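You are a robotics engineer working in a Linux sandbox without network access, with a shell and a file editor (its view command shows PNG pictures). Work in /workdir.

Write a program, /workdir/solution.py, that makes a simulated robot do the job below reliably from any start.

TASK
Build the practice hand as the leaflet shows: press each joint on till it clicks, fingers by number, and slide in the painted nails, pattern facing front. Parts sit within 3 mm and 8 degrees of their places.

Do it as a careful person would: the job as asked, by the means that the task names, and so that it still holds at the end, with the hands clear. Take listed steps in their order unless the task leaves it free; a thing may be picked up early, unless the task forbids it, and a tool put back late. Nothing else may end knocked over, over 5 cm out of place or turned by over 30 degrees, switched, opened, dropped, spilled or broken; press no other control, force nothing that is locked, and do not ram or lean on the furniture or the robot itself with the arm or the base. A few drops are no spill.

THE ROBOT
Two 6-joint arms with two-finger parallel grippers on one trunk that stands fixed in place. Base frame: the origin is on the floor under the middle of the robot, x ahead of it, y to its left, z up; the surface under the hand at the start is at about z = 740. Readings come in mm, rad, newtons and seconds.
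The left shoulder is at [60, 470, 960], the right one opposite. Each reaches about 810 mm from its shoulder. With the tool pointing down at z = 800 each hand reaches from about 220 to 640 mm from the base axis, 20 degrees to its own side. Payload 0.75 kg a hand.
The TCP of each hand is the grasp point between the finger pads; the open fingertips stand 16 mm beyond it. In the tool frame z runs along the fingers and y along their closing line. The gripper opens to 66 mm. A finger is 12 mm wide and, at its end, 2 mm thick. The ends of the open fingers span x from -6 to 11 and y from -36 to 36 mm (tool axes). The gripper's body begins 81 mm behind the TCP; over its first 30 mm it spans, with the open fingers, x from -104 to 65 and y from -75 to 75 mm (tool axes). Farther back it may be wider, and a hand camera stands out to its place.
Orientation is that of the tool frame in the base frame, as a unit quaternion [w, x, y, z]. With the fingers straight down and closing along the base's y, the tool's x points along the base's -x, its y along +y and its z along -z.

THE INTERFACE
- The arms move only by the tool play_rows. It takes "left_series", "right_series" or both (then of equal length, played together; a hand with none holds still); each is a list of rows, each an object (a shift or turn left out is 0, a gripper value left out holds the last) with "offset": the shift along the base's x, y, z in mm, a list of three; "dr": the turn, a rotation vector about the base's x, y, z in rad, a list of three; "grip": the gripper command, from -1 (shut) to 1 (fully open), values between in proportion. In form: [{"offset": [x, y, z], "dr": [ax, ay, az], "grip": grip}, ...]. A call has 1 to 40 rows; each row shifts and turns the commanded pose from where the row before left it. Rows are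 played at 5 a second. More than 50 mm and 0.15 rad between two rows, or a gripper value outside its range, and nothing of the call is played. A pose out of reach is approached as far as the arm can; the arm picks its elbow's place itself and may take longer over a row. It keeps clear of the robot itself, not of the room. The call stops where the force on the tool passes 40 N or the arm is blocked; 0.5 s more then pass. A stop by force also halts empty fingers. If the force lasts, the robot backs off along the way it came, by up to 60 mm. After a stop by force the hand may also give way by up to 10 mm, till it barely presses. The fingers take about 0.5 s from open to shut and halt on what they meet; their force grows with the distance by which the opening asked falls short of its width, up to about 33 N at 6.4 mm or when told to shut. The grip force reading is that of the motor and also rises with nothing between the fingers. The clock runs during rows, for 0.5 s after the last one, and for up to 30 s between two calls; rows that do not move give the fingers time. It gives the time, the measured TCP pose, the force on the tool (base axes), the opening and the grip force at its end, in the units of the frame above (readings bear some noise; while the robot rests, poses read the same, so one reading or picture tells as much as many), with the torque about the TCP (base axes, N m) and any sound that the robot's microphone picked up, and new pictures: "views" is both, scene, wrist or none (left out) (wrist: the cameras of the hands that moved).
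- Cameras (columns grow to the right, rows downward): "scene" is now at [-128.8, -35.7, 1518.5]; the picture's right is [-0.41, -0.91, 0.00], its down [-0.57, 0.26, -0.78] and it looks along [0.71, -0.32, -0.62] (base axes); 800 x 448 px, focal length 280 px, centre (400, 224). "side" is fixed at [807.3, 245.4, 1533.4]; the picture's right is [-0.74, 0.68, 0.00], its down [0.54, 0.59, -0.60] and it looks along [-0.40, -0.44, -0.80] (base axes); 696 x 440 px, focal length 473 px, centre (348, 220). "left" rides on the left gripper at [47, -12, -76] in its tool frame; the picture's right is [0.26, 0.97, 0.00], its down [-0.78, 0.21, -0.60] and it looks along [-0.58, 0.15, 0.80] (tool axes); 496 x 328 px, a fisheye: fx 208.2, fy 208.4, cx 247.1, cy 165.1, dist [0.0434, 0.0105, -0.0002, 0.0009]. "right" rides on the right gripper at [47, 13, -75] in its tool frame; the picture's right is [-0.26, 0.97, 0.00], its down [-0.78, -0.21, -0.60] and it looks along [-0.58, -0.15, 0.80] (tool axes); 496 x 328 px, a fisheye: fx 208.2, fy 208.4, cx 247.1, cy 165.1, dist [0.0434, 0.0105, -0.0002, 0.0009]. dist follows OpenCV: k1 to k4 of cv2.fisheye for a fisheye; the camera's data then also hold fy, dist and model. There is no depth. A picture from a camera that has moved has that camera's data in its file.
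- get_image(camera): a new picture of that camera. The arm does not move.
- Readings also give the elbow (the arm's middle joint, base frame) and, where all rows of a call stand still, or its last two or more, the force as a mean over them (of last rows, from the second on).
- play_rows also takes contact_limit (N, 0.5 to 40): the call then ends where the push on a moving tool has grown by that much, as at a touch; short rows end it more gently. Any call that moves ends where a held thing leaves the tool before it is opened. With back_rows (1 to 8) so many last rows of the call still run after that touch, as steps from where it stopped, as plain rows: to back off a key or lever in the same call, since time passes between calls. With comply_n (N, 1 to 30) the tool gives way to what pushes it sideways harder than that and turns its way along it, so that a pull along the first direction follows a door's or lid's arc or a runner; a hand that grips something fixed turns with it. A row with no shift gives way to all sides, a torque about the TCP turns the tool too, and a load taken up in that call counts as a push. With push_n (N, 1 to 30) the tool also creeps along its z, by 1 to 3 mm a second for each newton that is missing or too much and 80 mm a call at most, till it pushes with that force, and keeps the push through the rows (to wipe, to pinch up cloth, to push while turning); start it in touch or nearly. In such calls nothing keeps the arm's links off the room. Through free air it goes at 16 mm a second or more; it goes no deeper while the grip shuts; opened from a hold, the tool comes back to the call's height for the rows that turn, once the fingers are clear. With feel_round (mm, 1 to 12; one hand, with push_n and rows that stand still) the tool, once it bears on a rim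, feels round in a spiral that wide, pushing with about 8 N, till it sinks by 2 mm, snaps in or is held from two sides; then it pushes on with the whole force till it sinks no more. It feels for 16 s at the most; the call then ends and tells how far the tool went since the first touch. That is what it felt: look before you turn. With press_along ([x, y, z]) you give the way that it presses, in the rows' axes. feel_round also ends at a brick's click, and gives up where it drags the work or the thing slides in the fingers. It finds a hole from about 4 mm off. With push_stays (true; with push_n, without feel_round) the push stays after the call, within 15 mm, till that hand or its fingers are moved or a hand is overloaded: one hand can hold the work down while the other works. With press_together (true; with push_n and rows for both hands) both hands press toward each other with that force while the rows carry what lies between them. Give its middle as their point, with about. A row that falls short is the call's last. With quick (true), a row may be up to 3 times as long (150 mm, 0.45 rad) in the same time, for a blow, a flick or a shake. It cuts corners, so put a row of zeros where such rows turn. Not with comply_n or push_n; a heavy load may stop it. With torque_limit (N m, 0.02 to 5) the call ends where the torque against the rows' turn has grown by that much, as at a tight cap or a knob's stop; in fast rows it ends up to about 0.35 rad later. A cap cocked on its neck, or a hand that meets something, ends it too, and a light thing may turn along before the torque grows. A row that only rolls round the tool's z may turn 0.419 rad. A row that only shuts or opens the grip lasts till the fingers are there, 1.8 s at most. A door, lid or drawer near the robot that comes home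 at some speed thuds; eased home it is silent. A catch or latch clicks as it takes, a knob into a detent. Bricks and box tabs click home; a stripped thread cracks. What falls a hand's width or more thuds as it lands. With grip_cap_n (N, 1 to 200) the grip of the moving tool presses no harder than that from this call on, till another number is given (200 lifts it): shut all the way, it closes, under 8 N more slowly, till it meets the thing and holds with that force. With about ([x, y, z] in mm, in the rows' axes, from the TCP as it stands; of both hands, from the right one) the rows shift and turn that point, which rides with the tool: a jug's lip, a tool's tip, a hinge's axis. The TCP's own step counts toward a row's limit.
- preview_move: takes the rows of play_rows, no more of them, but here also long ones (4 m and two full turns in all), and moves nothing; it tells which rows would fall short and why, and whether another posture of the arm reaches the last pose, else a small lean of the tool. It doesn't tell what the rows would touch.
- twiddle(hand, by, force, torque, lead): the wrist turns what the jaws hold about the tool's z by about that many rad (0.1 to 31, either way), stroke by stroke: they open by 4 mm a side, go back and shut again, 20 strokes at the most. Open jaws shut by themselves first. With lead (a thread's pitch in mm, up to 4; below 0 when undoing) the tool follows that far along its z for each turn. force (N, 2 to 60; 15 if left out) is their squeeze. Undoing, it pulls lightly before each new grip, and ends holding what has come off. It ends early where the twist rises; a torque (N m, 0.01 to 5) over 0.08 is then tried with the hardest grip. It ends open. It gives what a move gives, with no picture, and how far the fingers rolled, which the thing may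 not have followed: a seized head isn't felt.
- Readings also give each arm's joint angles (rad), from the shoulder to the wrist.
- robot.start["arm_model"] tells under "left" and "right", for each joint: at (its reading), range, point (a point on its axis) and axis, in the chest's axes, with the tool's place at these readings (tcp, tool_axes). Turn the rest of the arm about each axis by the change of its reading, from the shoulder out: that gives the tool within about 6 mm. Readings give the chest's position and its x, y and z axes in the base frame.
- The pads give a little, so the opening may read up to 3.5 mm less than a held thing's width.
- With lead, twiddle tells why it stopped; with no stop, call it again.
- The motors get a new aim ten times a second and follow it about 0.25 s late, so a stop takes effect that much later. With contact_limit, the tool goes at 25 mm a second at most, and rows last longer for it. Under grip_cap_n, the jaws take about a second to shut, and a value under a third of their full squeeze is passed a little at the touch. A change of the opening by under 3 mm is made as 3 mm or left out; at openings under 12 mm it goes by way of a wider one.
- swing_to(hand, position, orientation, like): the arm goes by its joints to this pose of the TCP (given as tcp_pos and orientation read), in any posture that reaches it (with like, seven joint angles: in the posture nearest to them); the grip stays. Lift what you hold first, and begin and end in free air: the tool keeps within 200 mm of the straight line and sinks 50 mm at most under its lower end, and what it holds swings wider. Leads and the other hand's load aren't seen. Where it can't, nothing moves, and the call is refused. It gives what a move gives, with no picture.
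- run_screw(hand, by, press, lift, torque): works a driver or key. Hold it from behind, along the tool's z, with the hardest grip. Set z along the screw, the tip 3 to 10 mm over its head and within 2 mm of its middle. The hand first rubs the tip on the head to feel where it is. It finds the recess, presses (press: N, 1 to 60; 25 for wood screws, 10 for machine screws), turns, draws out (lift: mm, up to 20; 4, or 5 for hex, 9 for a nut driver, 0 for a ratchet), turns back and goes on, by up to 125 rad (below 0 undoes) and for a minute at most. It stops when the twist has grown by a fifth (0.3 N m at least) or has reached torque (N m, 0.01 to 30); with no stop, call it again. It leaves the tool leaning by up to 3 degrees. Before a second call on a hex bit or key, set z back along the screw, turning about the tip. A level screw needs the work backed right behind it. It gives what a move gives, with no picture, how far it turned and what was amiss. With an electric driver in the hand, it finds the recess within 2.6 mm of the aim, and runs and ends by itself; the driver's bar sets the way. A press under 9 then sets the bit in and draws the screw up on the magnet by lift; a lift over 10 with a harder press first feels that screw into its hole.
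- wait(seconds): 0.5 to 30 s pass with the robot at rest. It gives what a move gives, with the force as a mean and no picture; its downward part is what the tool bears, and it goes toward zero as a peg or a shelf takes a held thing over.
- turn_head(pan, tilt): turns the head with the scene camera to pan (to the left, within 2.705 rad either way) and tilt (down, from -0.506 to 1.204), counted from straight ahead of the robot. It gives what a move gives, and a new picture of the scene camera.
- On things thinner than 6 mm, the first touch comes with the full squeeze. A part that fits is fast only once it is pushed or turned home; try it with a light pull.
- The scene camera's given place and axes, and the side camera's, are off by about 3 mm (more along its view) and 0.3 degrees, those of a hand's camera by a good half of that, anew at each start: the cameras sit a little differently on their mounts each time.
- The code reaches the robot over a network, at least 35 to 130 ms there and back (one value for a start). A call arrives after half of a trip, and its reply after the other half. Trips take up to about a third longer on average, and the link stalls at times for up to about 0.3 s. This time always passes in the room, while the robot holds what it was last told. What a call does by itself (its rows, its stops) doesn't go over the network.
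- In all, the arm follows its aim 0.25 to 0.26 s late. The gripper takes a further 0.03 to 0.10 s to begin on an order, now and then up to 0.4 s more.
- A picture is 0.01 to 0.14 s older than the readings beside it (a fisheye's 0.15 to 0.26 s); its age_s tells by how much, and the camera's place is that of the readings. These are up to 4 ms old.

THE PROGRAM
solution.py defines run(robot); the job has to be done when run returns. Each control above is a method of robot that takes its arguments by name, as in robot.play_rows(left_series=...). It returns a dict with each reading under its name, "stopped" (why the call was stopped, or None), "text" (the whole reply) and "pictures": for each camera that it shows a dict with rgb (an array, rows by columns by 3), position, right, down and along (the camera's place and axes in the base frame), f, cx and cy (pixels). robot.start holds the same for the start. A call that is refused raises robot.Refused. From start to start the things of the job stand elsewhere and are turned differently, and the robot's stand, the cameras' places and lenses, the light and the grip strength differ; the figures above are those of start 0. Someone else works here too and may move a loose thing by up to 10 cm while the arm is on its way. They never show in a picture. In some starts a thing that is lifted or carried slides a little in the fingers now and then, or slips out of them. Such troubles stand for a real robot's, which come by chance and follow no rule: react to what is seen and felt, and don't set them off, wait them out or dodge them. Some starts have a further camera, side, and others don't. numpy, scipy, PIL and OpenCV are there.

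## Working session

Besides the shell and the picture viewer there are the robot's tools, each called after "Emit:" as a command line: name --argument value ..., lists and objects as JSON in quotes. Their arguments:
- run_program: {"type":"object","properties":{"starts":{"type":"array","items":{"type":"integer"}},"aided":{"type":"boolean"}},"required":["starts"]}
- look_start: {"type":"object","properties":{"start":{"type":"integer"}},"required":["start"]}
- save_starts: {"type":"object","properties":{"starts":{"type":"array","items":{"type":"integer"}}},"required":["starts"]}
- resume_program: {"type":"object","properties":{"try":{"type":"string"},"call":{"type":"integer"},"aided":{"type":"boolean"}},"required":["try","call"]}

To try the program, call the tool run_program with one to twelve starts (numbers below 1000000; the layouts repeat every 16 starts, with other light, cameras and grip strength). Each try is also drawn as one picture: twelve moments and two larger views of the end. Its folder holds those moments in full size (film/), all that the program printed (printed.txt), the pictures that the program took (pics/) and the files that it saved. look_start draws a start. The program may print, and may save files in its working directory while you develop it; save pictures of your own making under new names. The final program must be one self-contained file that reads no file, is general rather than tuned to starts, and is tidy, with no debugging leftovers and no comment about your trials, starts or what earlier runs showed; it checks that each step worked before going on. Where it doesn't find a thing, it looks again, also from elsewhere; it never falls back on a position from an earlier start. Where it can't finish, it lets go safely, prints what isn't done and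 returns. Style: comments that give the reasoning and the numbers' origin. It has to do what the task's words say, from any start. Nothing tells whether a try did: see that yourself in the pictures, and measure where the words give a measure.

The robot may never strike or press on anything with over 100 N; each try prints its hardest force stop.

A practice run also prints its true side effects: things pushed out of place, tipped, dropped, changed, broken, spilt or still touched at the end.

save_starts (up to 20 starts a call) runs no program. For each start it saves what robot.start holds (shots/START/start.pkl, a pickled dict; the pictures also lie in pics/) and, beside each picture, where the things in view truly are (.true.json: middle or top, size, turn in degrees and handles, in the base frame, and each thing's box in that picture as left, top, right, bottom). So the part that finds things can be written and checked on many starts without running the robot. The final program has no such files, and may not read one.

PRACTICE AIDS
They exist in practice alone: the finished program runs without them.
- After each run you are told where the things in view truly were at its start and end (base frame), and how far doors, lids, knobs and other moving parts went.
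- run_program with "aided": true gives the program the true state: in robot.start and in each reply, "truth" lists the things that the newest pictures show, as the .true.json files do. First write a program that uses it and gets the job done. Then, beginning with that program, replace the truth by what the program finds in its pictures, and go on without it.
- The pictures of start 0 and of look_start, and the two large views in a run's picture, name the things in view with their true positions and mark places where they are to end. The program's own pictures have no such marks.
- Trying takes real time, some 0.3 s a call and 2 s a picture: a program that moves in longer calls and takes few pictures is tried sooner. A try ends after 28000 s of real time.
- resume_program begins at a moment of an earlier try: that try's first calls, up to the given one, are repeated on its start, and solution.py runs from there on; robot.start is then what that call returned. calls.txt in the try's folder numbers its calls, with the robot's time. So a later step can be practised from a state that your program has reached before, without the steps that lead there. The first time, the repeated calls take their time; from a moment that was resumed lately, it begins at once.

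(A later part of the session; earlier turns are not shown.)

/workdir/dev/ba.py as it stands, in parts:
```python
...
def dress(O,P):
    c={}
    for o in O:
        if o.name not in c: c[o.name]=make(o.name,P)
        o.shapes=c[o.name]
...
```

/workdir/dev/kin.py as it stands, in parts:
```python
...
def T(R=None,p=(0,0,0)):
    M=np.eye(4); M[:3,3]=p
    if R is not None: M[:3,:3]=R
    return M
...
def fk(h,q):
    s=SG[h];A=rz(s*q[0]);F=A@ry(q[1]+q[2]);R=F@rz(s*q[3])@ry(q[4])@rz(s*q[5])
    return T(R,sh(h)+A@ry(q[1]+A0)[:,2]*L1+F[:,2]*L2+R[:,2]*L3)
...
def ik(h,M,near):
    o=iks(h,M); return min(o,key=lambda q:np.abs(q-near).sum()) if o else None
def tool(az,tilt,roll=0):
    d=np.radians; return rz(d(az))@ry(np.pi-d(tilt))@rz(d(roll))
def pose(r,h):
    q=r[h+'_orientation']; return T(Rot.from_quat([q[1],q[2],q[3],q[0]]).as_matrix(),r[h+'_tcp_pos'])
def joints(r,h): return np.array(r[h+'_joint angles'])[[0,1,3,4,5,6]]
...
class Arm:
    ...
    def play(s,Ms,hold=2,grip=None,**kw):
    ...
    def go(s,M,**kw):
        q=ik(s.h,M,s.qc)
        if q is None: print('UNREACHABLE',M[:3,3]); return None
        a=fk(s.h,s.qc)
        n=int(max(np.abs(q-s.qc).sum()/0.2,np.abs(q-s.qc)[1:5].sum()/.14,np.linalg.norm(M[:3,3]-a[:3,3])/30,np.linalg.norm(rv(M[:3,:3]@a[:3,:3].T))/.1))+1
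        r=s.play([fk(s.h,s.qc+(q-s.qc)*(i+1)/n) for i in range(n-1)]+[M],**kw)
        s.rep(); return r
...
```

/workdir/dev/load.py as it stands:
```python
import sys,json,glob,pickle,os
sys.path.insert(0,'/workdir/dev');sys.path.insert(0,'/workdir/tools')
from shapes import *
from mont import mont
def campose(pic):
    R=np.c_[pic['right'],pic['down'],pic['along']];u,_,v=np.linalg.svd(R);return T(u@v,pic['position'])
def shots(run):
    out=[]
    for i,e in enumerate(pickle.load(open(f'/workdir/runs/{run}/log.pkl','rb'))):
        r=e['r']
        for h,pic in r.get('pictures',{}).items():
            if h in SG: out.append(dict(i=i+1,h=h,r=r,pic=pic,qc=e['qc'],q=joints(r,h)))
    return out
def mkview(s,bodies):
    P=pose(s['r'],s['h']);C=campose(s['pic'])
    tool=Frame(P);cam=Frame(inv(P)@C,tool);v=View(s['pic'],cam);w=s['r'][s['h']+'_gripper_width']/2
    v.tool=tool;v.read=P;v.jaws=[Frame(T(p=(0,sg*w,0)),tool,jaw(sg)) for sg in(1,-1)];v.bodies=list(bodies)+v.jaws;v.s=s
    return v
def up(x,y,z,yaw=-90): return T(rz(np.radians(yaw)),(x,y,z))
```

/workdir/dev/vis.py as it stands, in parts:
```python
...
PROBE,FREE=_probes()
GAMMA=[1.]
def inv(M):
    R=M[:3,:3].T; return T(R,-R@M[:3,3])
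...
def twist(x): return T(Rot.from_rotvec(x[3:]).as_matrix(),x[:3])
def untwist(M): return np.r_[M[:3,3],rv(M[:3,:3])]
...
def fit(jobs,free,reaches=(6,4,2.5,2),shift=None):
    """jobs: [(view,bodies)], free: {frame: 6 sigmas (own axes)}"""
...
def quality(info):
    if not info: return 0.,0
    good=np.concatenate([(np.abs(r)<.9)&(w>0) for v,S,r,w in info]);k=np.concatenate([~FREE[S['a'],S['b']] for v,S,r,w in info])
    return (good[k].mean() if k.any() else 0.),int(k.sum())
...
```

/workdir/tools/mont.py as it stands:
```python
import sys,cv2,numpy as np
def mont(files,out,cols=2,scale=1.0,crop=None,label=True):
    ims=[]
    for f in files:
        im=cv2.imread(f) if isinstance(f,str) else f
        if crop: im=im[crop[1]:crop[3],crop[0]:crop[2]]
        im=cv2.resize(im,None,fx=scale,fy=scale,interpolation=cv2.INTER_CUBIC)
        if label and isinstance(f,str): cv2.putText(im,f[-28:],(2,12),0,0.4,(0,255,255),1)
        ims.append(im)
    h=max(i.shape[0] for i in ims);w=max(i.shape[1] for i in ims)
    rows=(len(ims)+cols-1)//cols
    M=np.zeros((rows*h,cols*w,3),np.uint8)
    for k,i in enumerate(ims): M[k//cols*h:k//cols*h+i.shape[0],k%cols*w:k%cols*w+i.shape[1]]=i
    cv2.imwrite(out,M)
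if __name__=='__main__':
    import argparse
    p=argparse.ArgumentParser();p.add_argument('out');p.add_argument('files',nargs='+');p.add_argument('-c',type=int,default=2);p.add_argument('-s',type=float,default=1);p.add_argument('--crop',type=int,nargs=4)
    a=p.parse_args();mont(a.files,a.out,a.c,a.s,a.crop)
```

```bash
cd /workdir/dev; python3 - <<'E'
import json
a=json.load(open('P1.0.json'));b=json.load(open('P1.6.json'))
P={k:round((a[k]+2*b[k])/3,2) for k in a};P.update(nw=12.,nwt=10.5);json.dump(P,open('P.json','w'))
E
sed -i 's/GAMMA=\[1.\]/GAMMA=[1.4]/' vis.py
cat > t4.py <<'E'
from ba import *
O,V=pickle.load(open('ov1.6.pkl','rb'));dress(O[4]+O[9],P)
D=[]
for v in V:
    info,H=fit([(v,[o for o in v.bodies if o.name])],{v.tool:[60,60,60,.6,.6,.6]},reaches=(2,2))
    D.append(dict(run=v.run,st=v.st,h=v.s['h'],q=v.s['q'],qc=v.s['qc'],read=v.read,true=v.tool.M,H=H,i=v.s['i'],qual=quality(info),mount=v.frame.M))
pickle.dump(D,open('cal.pkl','wb'))
for st,h in((4,'right'),(9,'right')):
  for d in [d for d in D if d['st']==st and d['h']==h][::3]:
    C=np.linalg.inv(d['H']);q=ik(h,d['true']@inv(d['read'])@fk(h,d['q']),d['q'])
    if q is None: continue
    print(st,h,d['q'],'dp',d['true'][:3,3]-d['read'][:3,3],'dq',np.round(1000*(q-d['q'])),'sd',np.sqrt(np.trace(C[:3,:3])).round(2),'lag',np.round(1000*(d['q']-d['qc'])))
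E
python3 t4.py
```

```text
4 right [ 0.78  0.21  1.88 -0.34  0.81  0.98] dp [ 0.06 -0.06 -1.57] dq [ 18.  11.  -5. -52.  18.  44.] sd 0.6 lag [ -5. -15.   4.   2.  -1. -10.]
4 right [ 0.64  0.33  2.18 -0.52  0.41  1.09] dp [-0.35  0.34 -1.95] dq [ 18.  12.  -7. -63.  23.  57.] sd 0.85 lag [ 7. -4. 24. -7. -9.  8.]
4 right [ 0.29  0.41  2.17  0.94  0.66 -2.06] dp [-7.24  0.34 -1.75] dq [ 12.   1.  -1. -46.  14.  40.] sd 1.58 lag [ -3.   0.  -8. -26.  33.  28.]
4 right [0.49 0.66 1.39 0.01 1.1  0.49] dp [-1.52 -1.24 -1.99] dq [ 17.   8.  -6. -48.  15.  40.] sd 0.22 lag [ 4. 12. 10.  7. -5.  5.]
4 right [ 0.55  0.77  1.27 -0.3   0.77  0.72] dp [-1.04  1.17 -1.88] dq [ 17.   9.  -6. -59.  15.  49.] sd 0.2 lag [  5.  17.  18.  12. -13. -15.]
4 right [0.72 0.77 1.34 0.01 0.44 0.02] dp [-2.83  1.24 -5.57] dq [ 12.  10.  -1. -56.   2.  41.] sd 0.22 lag [ -4.  20.  18.  44. -12. -37.]
4 right [0.46 0.8  1.03 0.09 1.41 0.75] dp [-2.15 -0.97 -2.39] dq [ 18.   6.  -4. -47.  13.  37.] sd 0.33 lag [  9. -12.  27.  -4. -10.   8.]
4 right [0.44 0.76 1.15 0.38 1.37 1.32] dp [-2.83 -0.39 -3.8 ] dq [ 17.  12. -17. -44.  20.  38.] sd 0.36 lag [ -1.  21.  -1. -18.   5.   6.]
4 right [0.48 0.88 0.89 0.18 1.29 2.01] dp [-1.25  1.02 -3.38] dq [ 15.  24. -39. -39.  36.  34.] sd 0.44 lag [  1.   3.  -1. -24.  12.  16.]
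4 right [0.44 0.67 1.33 0.09 0.87 2.57] dp [ 0.14  1.5  -2.7 ] dq [ 13.  19. -32. -42.  34.  32.] sd 0.44 lag [ 14.  32. -23. -29.  39.  27.]
4 right [0.3  0.48 1.78 0.93 0.52 1.85] dp [-3.37  5.24 -3.88] dq [ 14.  11. -17. -54.  16.  44.] sd 0.35 lag [ 16.  13. -17. -95.   3. 109.]
4 right [0.73 0.72 1.2  0.15 0.87 1.29] dp [-2.38  0.77 -5.05] dq [ 17.  12. -10. -53.  12.  40.] sd 0.45 lag [  0.  -6.  21. -15.  -6.  21.]
4 right [ 0.89  0.79  1.15 -0.27  0.93  1.07] dp [-0.96  0.01 -3.57] dq [ 16.  12.  -5. -55.  11.  41.] sd 0.35 lag [-6. -9. 26. -2. -7.  4.]
4 right [0.72 0.87 0.97 0.03 1.17 0.13] dp [-1.53 -1.87 -3.84] dq [ 14.   6.  -0. -47.   8.  35.] sd 0.28 lag [-1. 30. -7. 12.  8. -5.]
4 right [ 0.35  0.64  1.35  0.07  1.07 -0.34] dp [-1.22 -1.03 -2.67] dq [ 14.   4.   1. -43.   2.  34.] sd 0.39 lag [ -1.  20.   2.  21.   8. -11.]
4 right [ 0.56  0.32  2.06 -0.15  0.74 -0.6 ] dp [-0.11 -3.19 -2.47] dq [ 10.   6.   5. -48.  -0.  38.] sd 0.51 lag [-13.   7.  -8.  34.  23. -36.]
4 right [ 0.77  0.44  1.91 -1.31  0.67 -1.27] dp [3.26 3.66 3.02] dq [  8.   8. -10. -35.  16.  18.] sd 0.42 lag [ -5.  -6. -26.  91.  17. -89.]
4 right [ 0.83  0.98  0.91 -0.7   1.81 -0.92] dp [ 1.81 -0.16  4.6 ] dq [  9.  10. -11. -45.  19.  21.] sd 0.43 lag [-12.   8. -16.  20.  19. -27.]
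4 right [ 0.65  0.97  0.92 -0.81  1.34 -1.71] dp [2.36 1.   4.46] dq [ 10.  12. -17. -43.  17.  21.] sd 0.63 lag [ -7.  52. -54.  27.  44. -43.]
4 right [ 0.86  0.39  2.   -0.79  0.58  1.66] dp [ 1.95  1.99 -0.28] dq [ 16.  15. -12. -51.  27.  44.] sd 0.44 lag [ -2. -11.   5.  -9.   2.   6.]
9 right [ 0.67  0.53  1.5  -0.05  1.06  0.71] dp [-0.95  3.57  1.23] dq [-15. -20.  31.  60. -50.  37.] sd 0.52 lag [  4. -17.  24.   8.  -8.  -1.]
9 right [0.61 0.37 1.98 0.04 0.87 0.5 ] dp [-1.05  3.81 -1.03] dq [-13. -14.  29.  60. -52.  37.] sd 0.64 lag [ -1.  -2.  11.   9.  -4. -23.]
9 right [ 0.51  0.41  1.72  0.12  0.97 -0.74] dp [-2.16  3.43  2.29] dq [-13. -25.  39.  66. -51.  30.] sd 0.3 lag [ -4.  19. -11.  20.  28. -10.]
9 right [ 0.55  0.64  1.29  0.01  1.3  -2.65] dp [-4.64  0.43  0.51] dq [-22. -31.  54.  70. -48.  25.] sd 0.37 lag [  0.  11. -15. -10.  47.  18.]
9 right [ 0.76  0.91  0.89 -0.21  0.92 -2.88] dp [-3.36 -4.49  1.58] dq [-18. -54. 103.  57. -87.  51.] sd 0.32 lag [  8.  17. -21. -16.  54.  12.]
9 right [ 0.96  0.74  1.43 -1.12  0.58 -2.85] dp [-3.03 -8.65 -3.44] dq [-16. -25.  48.  16. -41.  84.] sd 0.35 lag [ 4.  0. 12.  0. 26.  6.]
9 right [ 0.81  0.81  1.26 -0.91  1.05 -1.53] dp [-8.19 -5.8  -7.88] dq [-12. -30.  61.  42. -48.  71.] sd 0.33 lag [  6.  37. -27.  31.  37. -24.]
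9 right [ 0.57  0.77  1.16 -0.39  1.36 -1.42] dp [-7.84  1.03 -4.7 ] dq [-13. -37.  70.  58. -64.  49.] sd 0.27 lag [ -2.  35. -27.  15.  41. -18.]
9 right [ 0.63  0.88  0.89  0.1   1.28 -0.48] dp [-3.14  3.59  3.69] dq [-10. -45.  82.  61. -77.  35.] sd 0.44 lag [-10.  36. -18.  21.  24. -25.]
9 right [ 0.86  0.58  1.69 -0.51  1.27 -0.82] dp [-7.47  0.26 -1.38] dq [-34.  -6. -15. 111.  13. -38.] sd 0.76 lag [-10.  -7. -10.  24.  25. -26.]
9 right [ 0.96  0.94  0.99 -0.57  1.07  1.35] dp [-0.54 -1.62 -3.12] dq [-29. -10.   2. 104. -16.  -3.] sd 0.55 lag [ -4. -13.  40.  -4. -18.  -7.]
9 right [0.48 0.79 1.04 0.17 1.41 1.11] dp [0.28 1.79 1.9 ] dq [-19. -29.  53.  62. -57.  25.] sd 0.41 lag [  5. -14.  34.  -2. -18.   6.]
9 right [0.19 0.62 1.57 0.97 0.96 1.38] dp [ 7.28 -8.24  4.66] dq [-26. -13.  33.  78. -29.   1.] sd 0.45 lag [  9.  -0.  11. -23. -17.  22.]
9 right [ 0.45  0.89  0.84 -0.04  1.37  0.87] dp [0.17 1.36 1.29] dq [-17. -34.  62.  57. -64.  35.] sd 0.46 lag [ -4. -20.  33.   5. -15.   4.]
9 right [0.38 0.82 1.02 0.2  0.98 2.6 ] dp [ 2.02 -4.43  2.44] dq [-26. -18.  38.  75. -36.  16.] sd 0.5 lag [ 11.   6. -26. -37.  35.  28.]
9 right [0.5  0.34 1.93 0.29 0.28 2.88] dp [ 0.96 -9.84  3.05] dq [-23. -22.  44. 127. -52. -38.] sd 0.4 lag [  12.   14.  -16. -130.   35.  127.]
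```

```bash
cd /workdir/dev; cat > t5.py <<'E'
from load import *
from scipy.optimize import least_squares
D=pickle.load(open('cal.pkl','rb'))
def model(x,h,d,terms):
    q=d['q'].copy();k=0;p={}
    for n,m in terms.items(): p[n]=x[k:k+m];k+=m
    z=lambda n,m:p.get(n,np.zeros(m))
    q0=q.copy();F0=fk(h,q0)
    q=q+z('off',6)/1000
    u=np.sin(q0[1]+A0);f=np.sin(q0[1]+q0[2]);s=SG[h]
    Fr=rz(s*q0[0])@ry(q0[1]+q0[2]);ax4=s*Fr[:,2];ax5=(Fr@rz(s*q0[3]))[:,1];ax1=Fr[:,1];tz=np.cross(F0[:3,2],[0,0,-1]);tx=np.cross(-F0[:3,0],[0,0,-1])
    g=z('sag',5);q[1]+=g[0]*(u+.6*f+.2*tz@ax1)/1000;q[2]+=g[1]*(f+.3*tz@ax1)/1000;q[3]+=g[2]*(tz@ax4)/1000;q[4]+=g[3]*(tz@ax5)/1000;q[5]+=g[4]*s*(tx@F0[:3,2])/1000
    q+=z('lag',6)*np.tanh((d['q']-d['qc'])/.005)/1000
    q+=z('scale',6)*(q0-[.6,.6,1.4,0,1,0])/1000
    M=fk(h,q)@inv(F0)@d['read']
    l=z('len',2);M[:3,3]+=l[0]*(rz(s*q0[0])@ry(q0[1]+A0))[:,2]+l[1]*Fr[:,2]
    M[:3,3]+=z('base',3)
    M=M@twist(np.r_[z('tool',3),z('trot',3)/1000])
    b=z('brot',3)/1000;M[:3,:3]=Rot.from_rotvec(b).as_matrix()@M[:3,:3]
    return M
SD=dict(off=60,base=10,tool=10,trot=50,sag=30,lag=10,len=5,scale=20,brot=50)
for st,h in((4,'right'),(9,'right'),(4,'left'),(9,'left')):
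    S=[d for d in D if d['st']==st and d['h']==h and d['qual'][0]>.6]
    S=[d for d in S if np.trace(np.linalg.inv(d['H'])[:3,:3])<1]
    print('=====',st,h,len(S))
    for terms in(dict(off=6,tool=3,trot=3),dict(off=6,tool=3,trot=3,base=3),dict(off=6,tool=3,trot=3,base=3,sag=5),dict(off=6,tool=3,trot=3,base=3,sag=5,lag=6),dict(off=6,tool=3,trot=3,base=3,sag=5,lag=6,len=2,scale=6,brot=3)):
        sd=np.concatenate([[SD[n]]*m for n,m in terms.items()])
        def err(x): return np.array([untwist(inv(d['true'])@model(x,h,d,terms)) for d in S])
        r=least_squares(lambda x:np.r_[(err(x)/[.5,.5,.5,.004,.004,.004]).ravel(),x/sd],np.zeros(len(sd)),loss='soft_l1')
        e=err(r.x);k=0;o=''
        for n,m in terms.items(): o+=f' {n} {np.round(r.x[k:k+m],1)}';k+=m
        print('med mm %.2f deg %.2f'%(np.median(np.linalg.norm(e[:,:3],axis=1)),np.degrees(np.median(np.linalg.norm(e[:,3:],axis=1)))),o)
E
python3 t5.py
```

```text
===== 4 right 58
med mm 0.98 deg 0.28  off [ 11.2   8.   -8.3 -39.6  14.5  18.6] tool [1.6 0.4 0.7] trot [ 4.8 -3.6  9.3]
med mm 0.69 deg 0.28  off [ 10.2   0.8   0.3 -39.3  15.5  10.6] tool [1.7 0.4 0.3] trot [ 4.  -4.4 16.4] base [ 1.6  1.6 -1.6]
med mm 0.67 deg 0.25  off [ 10.6  -2.6   5.  -39.2  17.3   8.1] tool [ 1.6  0.3 -0.6] trot [ 4.1 -5.1 19.6] base [ 1.8  1.5 -2.8] sag [ 2.9 -6.6 -6.1 -6.2 -6.6]
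med mm 0.66 deg 0.25  off [ 10.5  -3.5   5.8 -39.4  17.4  10.9] tool [ 1.8  0.3 -0.7] trot [ 4.1 -4.8 16.8] base [ 1.8  1.6 -3. ] sag [ 3.5 -7.3 -6.  -6.2 -6. ] lag [-0.1 -0.2 -0.8  0.2 -0.5  0.2]
med mm 0.58 deg 0.16  off [ 12.2   2.1   4.  -35.8  15.9  13.2] tool [ 1.6  0.2 -0.2] trot [ 3.2 -3.7 13.1] base [ 2.9  0.7 -1.4] sag [-0.2 -4.3 -4.8 -3.1 -3.9] lag [-0.2 -0.2 -0.4  0.1 -0.1 -0.1] len [-0.3 -0.1] scale [ 0.6  2.7  0.8 -0.1  1.3  0.4] brot [-4.7 -4.9 -2.1]
===== 9 right 46
med mm 1.87 deg 0.65  off [-17.1 -23.1  38.9  62.3 -41.9  20.3] tool [-2.   1.8  0.3] trot [ 0.9 -1.  12.7]
med mm 0.62 deg 0.29  off [-15.2  -2.6  -1.4  61.2 -28.   16.1] tool [-1.9  1.6  0.7] trot [-0.1 -1.7 19. ] base [-6.4 -5.  -0.6]
med mm 0.70 deg 0.21  off [-15.1 -11.7   2.9  61.4 -26.   16.7] tool [-1.9  1.6 -0.6] trot [ 0.2 -3.3 18.6] base [-6.1 -4.8 -3.3] sag [ 4.4 -3.5 -7.6 -7.9  0.8]
med mm 0.70 deg 0.20  off [-14.8 -13.6   2.8  61.3 -25.   16.1] tool [-1.9  1.7 -0.6] trot [-0.  -3.2 19.7] base [-5.9 -4.9 -3.9] sag [ 5.1 -3.4 -7.6 -7.3 -0.8] lag [ 0.1 -0.1  0.   0.5 -0.5  1.5]
med mm 0.61 deg 0.22  off [-14.1  11.3  -9.3  58.4 -26.5  19.4] tool [-1.9  1.8 -0.9] trot [ 0.  -3.4 14.8] base [-4.5 -3.9 -0.3] sag [-7.5  5.9 -0.6 -5.6  1.8] lag [ 0.   0.1  0.   0.1 -0.6  1. ] len [-1.1 -1.3] scale [ 0.1 10.4  6.   4.2  3.8 -0. ] brot [ 5.4 -1.5 -3. ]
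===== 4 left 37
med mm 0.84 deg 0.45  off [-39.   -1.1  -7.5  90.8  27.5 -34.2] tool [-0.1  0.4  1.6] trot [-0.8  0.7 16.6]
med mm 0.55 deg 0.21  off [-24.9  -7.4   4.7  91.1  25.3 -27.9] tool [ 0.1 -0.1  1.7] trot [-0.4 -1.2  9.9] base [7.  5.4 0.4]
med mm 0.54 deg 0.20  off [-25.1  -6.2   4.3  91.3  25.1 -27.9] tool [ 0.1 -0.1  1.6] trot [-0.4 -1.2 10. ] base [6.9 5.4 0.6] sag [-0.4 -0.1 -1.1  0.3 -2.2]
med mm 0.57 deg 0.19  off [-25.1  -7.    5.1  91.5  25.1 -27.4] tool [ 0.1 -0.1  1.6] trot [-0.5 -1.2 10.5] base [7.  5.4 0.4] sag [-0.  -0.7 -1.   0.1 -2.8] lag [ 0.  -0.1 -0.1 -0.   0.3  0.5]
med mm 0.36 deg 0.15  off [-26.9  -6.9   9.7  86.   27.2 -25.8] tool [ 0.  -0.2  1.4] trot [-1.1 -2.6 14.7] base [ 5.1  4.6 -0.2] sag [ 0.1 -5.9 -2.5 -1.4 -3.2] lag [ 0.1  0.   0.   0.2 -0.3  0.4] len [0.7 0.6] scale [ 1.  -2.4 -2.2 -0.  -0.4  0.3] brot [-7.   4.6  1.7]
===== 9 left 23
med mm 1.16 deg 0.45  off [  42.7   16.9  -21.1 -123.4   -1.6   14.4] tool [-0.1  0.5 -0.4] trot [ -7.3  -7.  -13.6]
med mm 0.94 deg 0.21  off [  28.    11.6  -10.9 -125.1   -4.4    7.7] tool [0.  0.7 0.1] trot [-2.7 -7.4 -9. ] base [-4.4 -8.3  0.4]
med mm 0.69 deg 0.20  off [  30.4  -22.9   27.5 -124.9    0.1    9.1] tool [-0.1  0.6 -1.5] trot [-2.  -7.1 -9.5] base [-1.9 -8.4 -4.8] sag [ 16.2 -29.9  -5.2  -4.1  -1. ]
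med mm 0.75 deg 0.18  off [  29.7  -21.    21.  -124.5   -0.4    7.2] tool [-0.4  0.4 -1. ] trot [ -0.5  -8.5 -10.9] base [-2.3 -8.8 -3.8] sag [ 15.4 -23.4  -4.7  -6.1  -1.1] lag [-0.   0.3  1.2 -1.2 -1.1 -0.1]
med mm 0.45 deg 0.12  off [  32.6   -1.8  -15.5 -117.7   -3.9    8. ] tool [-0.5  0.3  0.7] trot [-1.  -6.7 -6.2] base [-2.4 -5.5  1.7] sag [ 5.7 11.5  5.6 -3.1 -2.2] lag [ 0.2  0.1  1.1 -0.6  0.1 -0.1] len [-0.2  1.1] scale [-2.5 14.  10.4  4.3  4.9  0.9] brot [ 4.5 -8.1  4.4]
```

```bash
cd /workdir; cat > solution.py <<'E'
import sys; sys.path.insert(0,'/workdir/dev')
from kin import *
import pickle
def run(robot):
    log=[];R=Arm(robot,'right',log);L=Arm(robot,'left',log)
    L.go(T(tool(0,0),[330,330,1000]))
    for M in(T(tool(40,30),[543,-48,920]),T(tool(60,45),[400,-250,850])):
        R.go(M);q0=R.qc.copy()
        for sg in(np.array([1,1,1,1,1,1]),np.array([1,1,-1,-1,1,-1])):
            seq=list(range(0,45,6))+list(range(42,-45,-6))+list(range(-42,1,6))
            for k in seq:
                R.play([fk('right',q0+sg*k/1000)],hold=0);log[-1]['tag']=('loop',k)
        for amp,dec in((40,.8),(30,.7),(25,.85)):
            for sg in(1,-1):
                R.play([fk('right',q0+sg*.03),fk('right',q0+sg*.05),fk('right',q0+sg*.03),fk('right',q0)],hold=1);log[-1]['tag']=('pre',sg)
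                Ms=[];a=amp
                while a>2: Ms.append(fk('right',q0+np.array([.5,.8,1,.6,.6,.4])*a/1000*(-1)**len(Ms)));a*=dec
                R.play(Ms+[fk('right',q0)],hold=1);log[-1]['tag']=('dither',amp,dec)
        R.play([fk('right',q0+.05),fk('right',q0+.03),fk('right',q0)],hold=0);log[-1]['tag']=('creep',0)
        for k in range(4):
            R.play([],hold=5);log[-1]['tag']=('creep',k+1)
    r=robot.swing_to(hand='right',position=[400,-200,900],orientation=[0,0,1,0]);print(r['text'])
    pickle.dump(log,open('log.pkl','wb'))
E
```

```text
(no output)
```

Emit:
run_program --starts '[4]'

```text
start 4: the program crashed; ended at 56 s after 66 calls; force stops 0; side effects: none; picture: runs/006_start4/film.png
truly, at the start (base frame, mm): wrist cuff middle [499.0, 63.0, 759.0], turned 16.0 degrees; painted nail middle [605.0, -238.0, 769.0], turned -90.0 degrees; painted nail middle [605.0, -318.0, 769.0], turned -90.0 degrees; painted nail middle [605.0, -198.0, 769.0], turned -90.0 degrees; painted nail middle [605.0, -158.0, 769.0], turned -90.0 degrees; painted nail middle [605.0, -278.0, 769.0], turned -90.0 degrees; practice palm middle [588.0, 138.0, 795.0], turned -90.0 degrees; practice thumb middle [377.0, -273.0, 748.0], turned -173.0 degrees; practice fingertip middle [538.0, -158.0, 766.0], turned -90.0 degrees; practice finger middle [475.0, -158.0, 774.0], turned -90.0 degrees; practice fingertip middle [573.0, -209.0, 757.0], turned -146.0 degrees; practice finger middle [457.0, -321.0, 756.0], turned -19.0 degrees; practice fingertip middle [538.0, -238.0, 766.0], turned -90.0 degrees; practice finger middle [475.0, -198.0, 776.0], turned -90.0 degrees; practice fingertip middle [678.0, -248.0, 749.0], turned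 14.0 degrees; practice finger middle [475.0, -238.0, 770.0], turned -90.0 degrees
truly, at the end (base frame, mm): wrist cuff middle [499.0, 63.0, 759.0], turned 16.0 degrees; painted nail middle [605.0, -238.0, 769.0], turned -90.0 degrees; painted nail middle [605.0, -198.0, 769.0], turned -90.0 degrees; painted nail middle [605.0, -158.0, 769.0], turned -90.0 degrees; painted nail middle [605.0, -278.0, 769.0], turned -90.0 degrees; practice palm middle [588.0, 138.0, 795.0], turned -90.0 degrees; practice thumb middle [377.0, -273.0, 748.0], turned -173.0 degrees; practice fingertip middle [538.0, -158.0, 766.0], turned -90.0 degrees; practice finger middle [475.0, -158.0, 774.0], turned -90.0 degrees; practice fingertip middle [573.0, -209.0, 757.0], turned -146.0 degrees; practice finger middle [457.0, -321.0, 756.0], turned -19.0 degrees; practice fingertip middle [538.0, -238.0, 766.0], turned -90.0 degrees; practice finger middle [475.0, -198.0, 776.0], turned -90.0 degrees; practice fingertip middle [678.0, -248.0, 749.0], turned 14.0 degrees; practice finger middle [475.0, -238.0, 770.0], turned -90.0 degrees; practice fingertip middle [511.0, -362.0, 750.0], turned 59.0 degrees
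1 left at [ 330.5  327.4 1004.4] err [ 0.5 -2.6  4.4] dq mrad [  2.   4. -21.   9.  19.  -2.] F [4.3, -2.4, 1.9] w 66.0
2 right at [537.9 -47.4 913.4] err [-5.1  0.6 -6.6] dq mrad [ -1.   1.  15.  25.   1. -16.] F [-6.8, -5.5, -0.6] w 66.0
Traceback (most recent call last):
  File "solution.py", line 18, in run
    R.play(Ms+[fk('right',q0)],hold=1);log[-1]['tag']=('dither',amp,dec)
    ~~~~~~^^^^^^^^^^^^^^^^^^^^^^^^^^^^
  File "/workdir/dev/kin.py", line 48, in play
    r=s.robot.play_rows(**{s.h+'_series':rows[:40]},**k); rows=rows[40:]
Refused: row 2 steps farther than a row can; nothing moved
```

```bash
cd /workdir; sed -i 's/((40,.8),(30,.7),(25,.85))/((24,.9),(20,.7),(15,.85))/; s/np.array(\[.5,.8,1,.6,.6,.4\])/np.array([.5,.8,-1,.6,.6,.4])/; s/fk(.right.,q0+.05),fk(.right.,q0+.03)/fk("right",q0+.02),fk("right",q0+.04),fk("right",q0+.02)/' solution.py; cat > dev/t6.py <<'E'
from load import *
import matplotlib
E
python3 -c "import matplotlib; print(matplotlib.__version__)"; pip list 2>/dev/null | head -40
```

```text
Traceback (most recent call last):
  File "<string>", line 1, in <module>
    import matplotlib; print(matplotlib.__version__)
    ^^^^^^^^^^^^^^^^^
ModuleNotFoundError: No module named 'matplotlib'
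```

Emit:
run_program --starts '[4]' --aided true

```text
start 4: the program ran to its end; ended at 192 s after 162 calls; force stops 0; side effects: none; picture: runs/007_start4/film.png
truly, at the start (base frame, mm): wrist cuff middle [499.0, 63.0, 759.0], turned 16.0 degrees; painted nail middle [605.0, -238.0, 769.0], turned -90.0 degrees; painted nail middle [605.0, -318.0, 769.0], turned -90.0 degrees; painted nail middle [605.0, -198.0, 769.0], turned -90.0 degrees; painted nail middle [605.0, -158.0, 769.0], turned -90.0 degrees; painted nail middle [605.0, -278.0, 769.0], turned -90.0 degrees; practice palm middle [588.0, 138.0, 795.0], turned -90.0 degrees; practice thumb middle [377.0, -273.0, 748.0], turned -173.0 degrees; practice fingertip middle [538.0, -158.0, 766.0], turned -90.0 degrees; practice finger middle [475.0, -158.0, 774.0], turned -90.0 degrees; practice fingertip middle [573.0, -209.0, 757.0], turned -146.0 degrees; practice finger middle [457.0, -321.0, 756.0], turned -19.0 degrees; practice fingertip middle [538.0, -238.0, 766.0], turned -90.0 degrees; practice finger middle [475.0, -198.0, 776.0], turned -90.0 degrees; practice fingertip middle [678.0, -248.0, 749.0], turned 14.0 degrees; practice finger middle [475.0, -238.0, 770.0], turned -90.0 degrees
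truly, at the end (base frame, mm): wrist cuff middle [499.0, 63.0, 759.0], turned 16.0 degrees; painted nail middle [605.0, -238.0, 769.0], turned -90.0 degrees; painted nail middle [605.0, -318.0, 769.0], turned -90.0 degrees; painted nail middle [605.0, -198.0, 769.0], turned -90.0 degrees; painted nail middle [605.0, -158.0, 769.0], turned -90.0 degrees; painted nail middle [605.0, -278.0, 769.0], turned -90.0 degrees; practice palm middle [588.0, 138.0, 795.0], turned -90.0 degrees; practice thumb middle [377.0, -273.0, 748.0], turned -173.0 degrees; practice fingertip middle [538.0, -158.0, 766.0], turned -90.0 degrees; practice finger middle [475.0, -158.0, 774.0], turned -90.0 degrees; practice fingertip middle [573.0, -209.0, 757.0], turned -146.0 degrees; practice finger middle [457.0, -321.0, 756.0], turned -19.0 degrees; practice fingertip middle [538.0, -238.0, 766.0], turned -90.0 degrees; practice finger middle [475.0, -198.0, 776.0], turned -90.0 degrees; practice fingertip middle [678.0, -248.0, 749.0], turned 14.0 degrees; practice finger middle [475.0, -238.0, 770.0], turned -90.0 degrees
1 left at [ 330.5  327.4 1004.4] err [ 0.5 -2.6  4.4] dq mrad [  2.   4. -21.   9.  19.  -2.] F [4.3, -2.4, 1.9] w 66.0
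2 right at [537.9 -47.4 913.4] err [-5.1  0.6 -6.6] dq mrad [ -1.   1.  15.  25.   1. -16.] F [-6.8, -5.5, -0.6] w 66.0
   TEXT ["right hand out of reach, approached as far as the arm can: row 22 (row 22: the arm can't take that pose from this posture; short by 7.0 mm and 0.017 rad)"]
82 right at [ 554.1 -208.   884.9] err [154.1  42.   34.9] dq mrad [ 146.  218. -510.  983.  512. -765.] F [3.8, 3.7, -3.0] w 66.0
time_s: 192.2
left_tcp_pos: [329.1, 329.2, 1005.1]
left_orientation: [-0.002, 0.0, 1.0, -0.006]
left_wrist_force: [0.0, -0.5, 0.0]
left_wrist_torque: [0.01, 0.0, -0.01]
left_gripper_width: 66.0
left_finger_force: 0.1
left_joint angles: [0.473, -0.164, 0.0, 1.939, 0.014, 1.365, 0.469]
left_elbow: [69.0, 466.0, 1265.9]
right_tcp_pos: [396.0, -206.2, 882.9]
right_orientation: [-0.015, -0.002, 1.0, -0.013]
right_wrist_force: [0.1, -0.2, -3.5]
right_wrist_torque: [-0.03, -0.07, 0.08]
right_gripper_width: 66.0
right_finger_force: 0.1
right_joint angles: [0.667, 0.382, 0.0, 1.651, -0.002, 1.15, 0.663]
right_elbow: [191.0, -367.0, 1216.0]
chest position: [0.0, 0.0, 959.9]
chest axes: [[1.0, 0.0, 0.0], [0.0, 1.0, 0.0], [0.0, 0.0, 1.0]]
head pan, tilt: [0.124, 1.063]
```

```bash
cd /workdir/dev; cat > t6.py <<'E'
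from load import *
L=pickle.load(open('../runs/007_start4/log.pkl','rb'))
def qfine(r,h):
    q=joints(r,h);return q
q0=L[1]['qc'];print(q0)
for e in L[2:81]:
    q=joints(e['r'],'right');r=e['r']
    if e.get('tag',('',))[0]=='loop' and L.index(e)>32: continue
    print(e.get('tag'),'cmd',np.round(1000*(e['qc']-q0)).astype(int),'q',np.round(1000*(q-q0)).astype(int),'p',pose(r,'right')[:3,3]-fk('right',q0)[:3,3],'F',r['right_wrist_force'])
E
sed -i 's/L.index(e)>32/[id(x) for x in L].index(id(e))>32/' t6.py; python3 t6.py
```

```text
[ 0.72  0.74  1.   -0.02  0.88  0.03]
('loop', 0) cmd [0 0 0 0 0 0] q [ -1   1  15  25  -1 -16] p [-5.   0.6 -6.5] F [-6.0, -5.3, -0.4]
('loop', 6) cmd [6 6 6 6 6 6] q [ -1   7  13  25   8 -16] p [ -5.8  -0.3 -10.8] F [-3.4, -2.6, 0.7]
('loop', 12) cmd [12 12 12 12 12 12] q [ -1  10  13  36  10 -16] p [ -7.6   0.8 -12.7] F [0.3, 0.3, 1.4]
('loop', 18) cmd [18 18 18 18 18 18] q [  4  12  24  41  13 -11] p [-12.7   1.8 -18.9] F [0.7, -0.3, 1.6]
('loop', 24) cmd [24 24 24 24 24 24] q [11 19 29 46 19 -4] p [-18.    3.9 -25.1] F [0.7, 0.3, 1.3]
('loop', 30) cmd [30 30 30 30 30 30] q [16 22 39 52 22  1] p [-23.1   4.7 -31.7] F [0.9, 0.2, 1.2]
('loop', 36) cmd [36 36 36 36 36 36] q [23 33 41 57 34 12] p [-29.4   6.  -40.4] F [-1.4, -2.2, 1.6]
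('loop', 42) cmd [42 42 42 42 42 42] q [32 36 50 57 36 21] p [-34.5   7.6 -44.8] F [-0.4, -0.3, 1.4]
('loop', 42) cmd [42 42 42 42 42 42] q [32 36 50 57 38 22] p [-34.7   7.5 -45.2] F [-0.4, -0.2, 2.2]
('loop', 36) cmd [36 36 36 36 36 36] q [32 36 50 57 36 22] p [-34.5   7.7 -45.2] F [-2.6, -2.7, 0.6]
('loop', 30) cmd [30 30 30 30 30 30] q [30 36 46 48 33 22] p [-32.6   7.5 -44. ] F [-4.2, -4.1, -0.8]
('loop', 24) cmd [24 24 24 24 24 24] q [23 36 38 48 27 14] p [-27.2   6.5 -39.9] F [-4.3, -3.0, -1.2]
('loop', 18) cmd [18 18 18 18 18 18] q [18 36 31 46 20  5] p [-21.6   5.1 -36.9] F [0.5, 0.3, -0.3]
('loop', 12) cmd [12 12 12 12 12 12] q [11 36 31 39 12 -2] p [-17.4   2.2 -35.8] F [-2.3, -0.3, -2.1]
('loop', 6) cmd [6 6 6 6 6 6] q [ 8 34 15 25 12 -6] p [-11.6   1.9 -29.6] F [1.9, 2.7, -2.3]
('loop', 0) cmd [0 0 0 0 0 0] q [ -1  31  12  24   6 -16] p [ -6.4  -0.8 -24.8] F [-0.7, 1.0, -3.2]
('loop', -6) cmd [-6 -6 -6 -6 -6 -6] q [ -6  26   3  22  -1 -23] p [ -1.1  -1.1 -17.3] F [0.9, -0.3, -3.1]
('loop', -12) cmd [-12 -12 -12 -12 -12 -12] q [-13  15   1  20 -11 -33] p [ 4.6 -3.4 -9.4] F [1.4, 1.7, -1.4]
('loop', -18) cmd [-18 -18 -18 -18 -18 -18] q [-19  13  -8  12 -15 -39] p [ 9.1 -5.  -4.7] F [0.2, 0.5, -2.8]
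('loop', -24) cmd [-24 -24 -24 -24 -24 -24] q [-26  10 -18   5 -20 -40] p [15.2 -6.8  3. ] F [3.3, 1.2, -2.4]
('loop', -30) cmd [-30 -30 -30 -30 -30 -30] q [-31   7 -30  -1 -16 -47] p [19.8 -8.7  9.5] F [-0.6, -0.1, -2.5]
('loop', -36) cmd [-36 -36 -36 -36 -36 -36] q [-38  -4 -32  -4 -36 -58] p [ 26.1 -10.8  19.2] F [3.2, 2.9, -1.0]
('loop', -42) cmd [-42 -42 -42 -42 -42 -42] q [-41 -11 -37 -15 -41 -65] p [ 30.3 -12.7  26.1] F [4.5, 4.0, -1.4]
('loop', -42) cmd [-42 -42 -42 -42 -42 -42] q [-43 -11 -37 -16 -41 -65] p [ 30.6 -12.9  26.9] F [5.1, 3.8, -0.8]
('loop', -36) cmd [-36 -36 -36 -36 -36 -36] q [-41 -11 -37 -15 -36 -60] p [ 29.8 -13.1  26.4] F [6.0, 3.2, 0.6]
('loop', -30) cmd [-30 -30 -30 -30 -30 -30] q [-41 -11 -29  -8 -32 -58] p [ 27.4 -13.5  22.3] F [5.1, 2.4, 0.5]
('loop', -24) cmd [-24 -24 -24 -24 -24 -24] q [-38 -11 -22   1 -27 -51] p [ 22.9 -12.1  19.2] F [1.8, 0.8, 0.3]
('loop', -18) cmd [-18 -18 -18 -18 -18 -18] q [-31 -11 -18   3 -16 -44] p [ 18.  -10.1  16.7] F [3.0, 1.4, 0.8]
('loop', -12) cmd [-12 -12 -12 -12 -12 -12] q [-24 -11  -9   8 -16 -35] p [13.5 -7.3 12.9] F [1.1, 0.4, 1.0]
('loop', -6) cmd [-6 -6 -6 -6 -6 -6] q [-19  -4  -6  12  -2 -27] p [ 7.8 -5.8  4.6] F [-3.0, -2.6, 0.7]
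('loop', 0) cmd [0 0 0 0 0 0] q [-12  -2   6  18  -6 -20] p [ 3.3 -3.7 -0.3] F [1.7, 0.7, 1.8]
('pre', 1) cmd [0 0 0 0 0 0] q [ -6  27  22  31  -4 -20] p [ -5.   -2.7 -25.4] F [-0.2, 0.6, -2.3]
('dither', 24, 0.9) cmd [0 0 0 0 0 0] q [ -5  24  10  20   1 -16] p [ -3.   -1.9 -19.1] F [1.4, 1.3, -1.5]
('pre', -1) cmd [0 0 0 0 0 0] q [ -8  -4   8  24  -8 -30] p [ 0.9 -1.5  0.2] F [0.6, 0.8, 1.3]
('dither', 24, 0.9) cmd [0 0 0 0 0 0] q [ -5   8   6  24  -4 -18] p [-0.9 -0.2 -7. ] F [2.3, 1.5, 0.4]
('pre', 1) cmd [0 0 0 0 0 0] q [ -5  33   6  31   5 -18] p [ -3.9  -1.2 -24.6] F [-0.5, -0.1, -2.7]
('dither', 20, 0.7) cmd [0 0 0 0 0 0] q [ -5  31   3  20   5 -18] p [ -2.7  -1.5 -21.2] F [4.8, 3.2, -1.8]
('pre', -1) cmd [0 0 0 0 0 0] q [ -6   0   3  24  -4 -28] p [ 1.  -0.1 -0.3] F [1.1, -0.3, 1.9]
('dither', 20, 0.7) cmd [0 0 0 0 0 0] q [ -6   7  10  20  -6 -16] p [-0.5 -1.1 -7.6] F [1.0, 1.2, 1.1]
('pre', 1) cmd [0 0 0 0 0 0] q [ -3  33   5  24  10 -18] p [ -4.4  -1.6 -23.9] F [-0.3, 0.9, -3.2]
('dither', 15, 0.85) cmd [0 0 0 0 0 0] q [ -3  26   5  20   1 -18] p [ -2.6  -0.9 -19.2] F [0.1, 0.3, -2.4]
('pre', -1) cmd [0 0 0 0 0 0] q [ -5   0  -1  15  -1 -21] p [ 0.7 -0.3  0.9] F [0.3, 0.7, 1.1]
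('dither', 15, 0.85) cmd [0 0 0 0 0 0] q [ -5   7   1  25   6 -18] p [-1.3 -0.3 -4.6] F [-3.1, -2.5, 0.1]
('creep', 0) cmd [0 0 0 0 0 0] q [ 1 27 13 18  8 -9] p [ -6.4  -1.7 -23.9] F [-0.1, -0.2, -1.9]
('creep', 1) cmd [0 0 0 0 0 0] q [ 1 27 13 18  6 -9] p [ -6.1  -1.5 -23. ] F [-0.1, 0.4, -2.2]
('creep', 2) cmd [0 0 0 0 0 0] q [ 1 26 12 17  6 -9] p [ -5.9  -1.4 -22.3] F [0.9, 1.0, -2.2]
('creep', 3) cmd [0 0 0 0 0 0] q [-1 26 12 17  6 -9] p [ -5.2  -1.4 -21.4] F [1.6, 0.2, -1.5]
('creep', 4) cmd [0 0 0 0 0 0] q [-1 24 10 17  6 -9] p [ -5.1  -1.2 -20.8] F [0.8, 0.7, -2.3]
```

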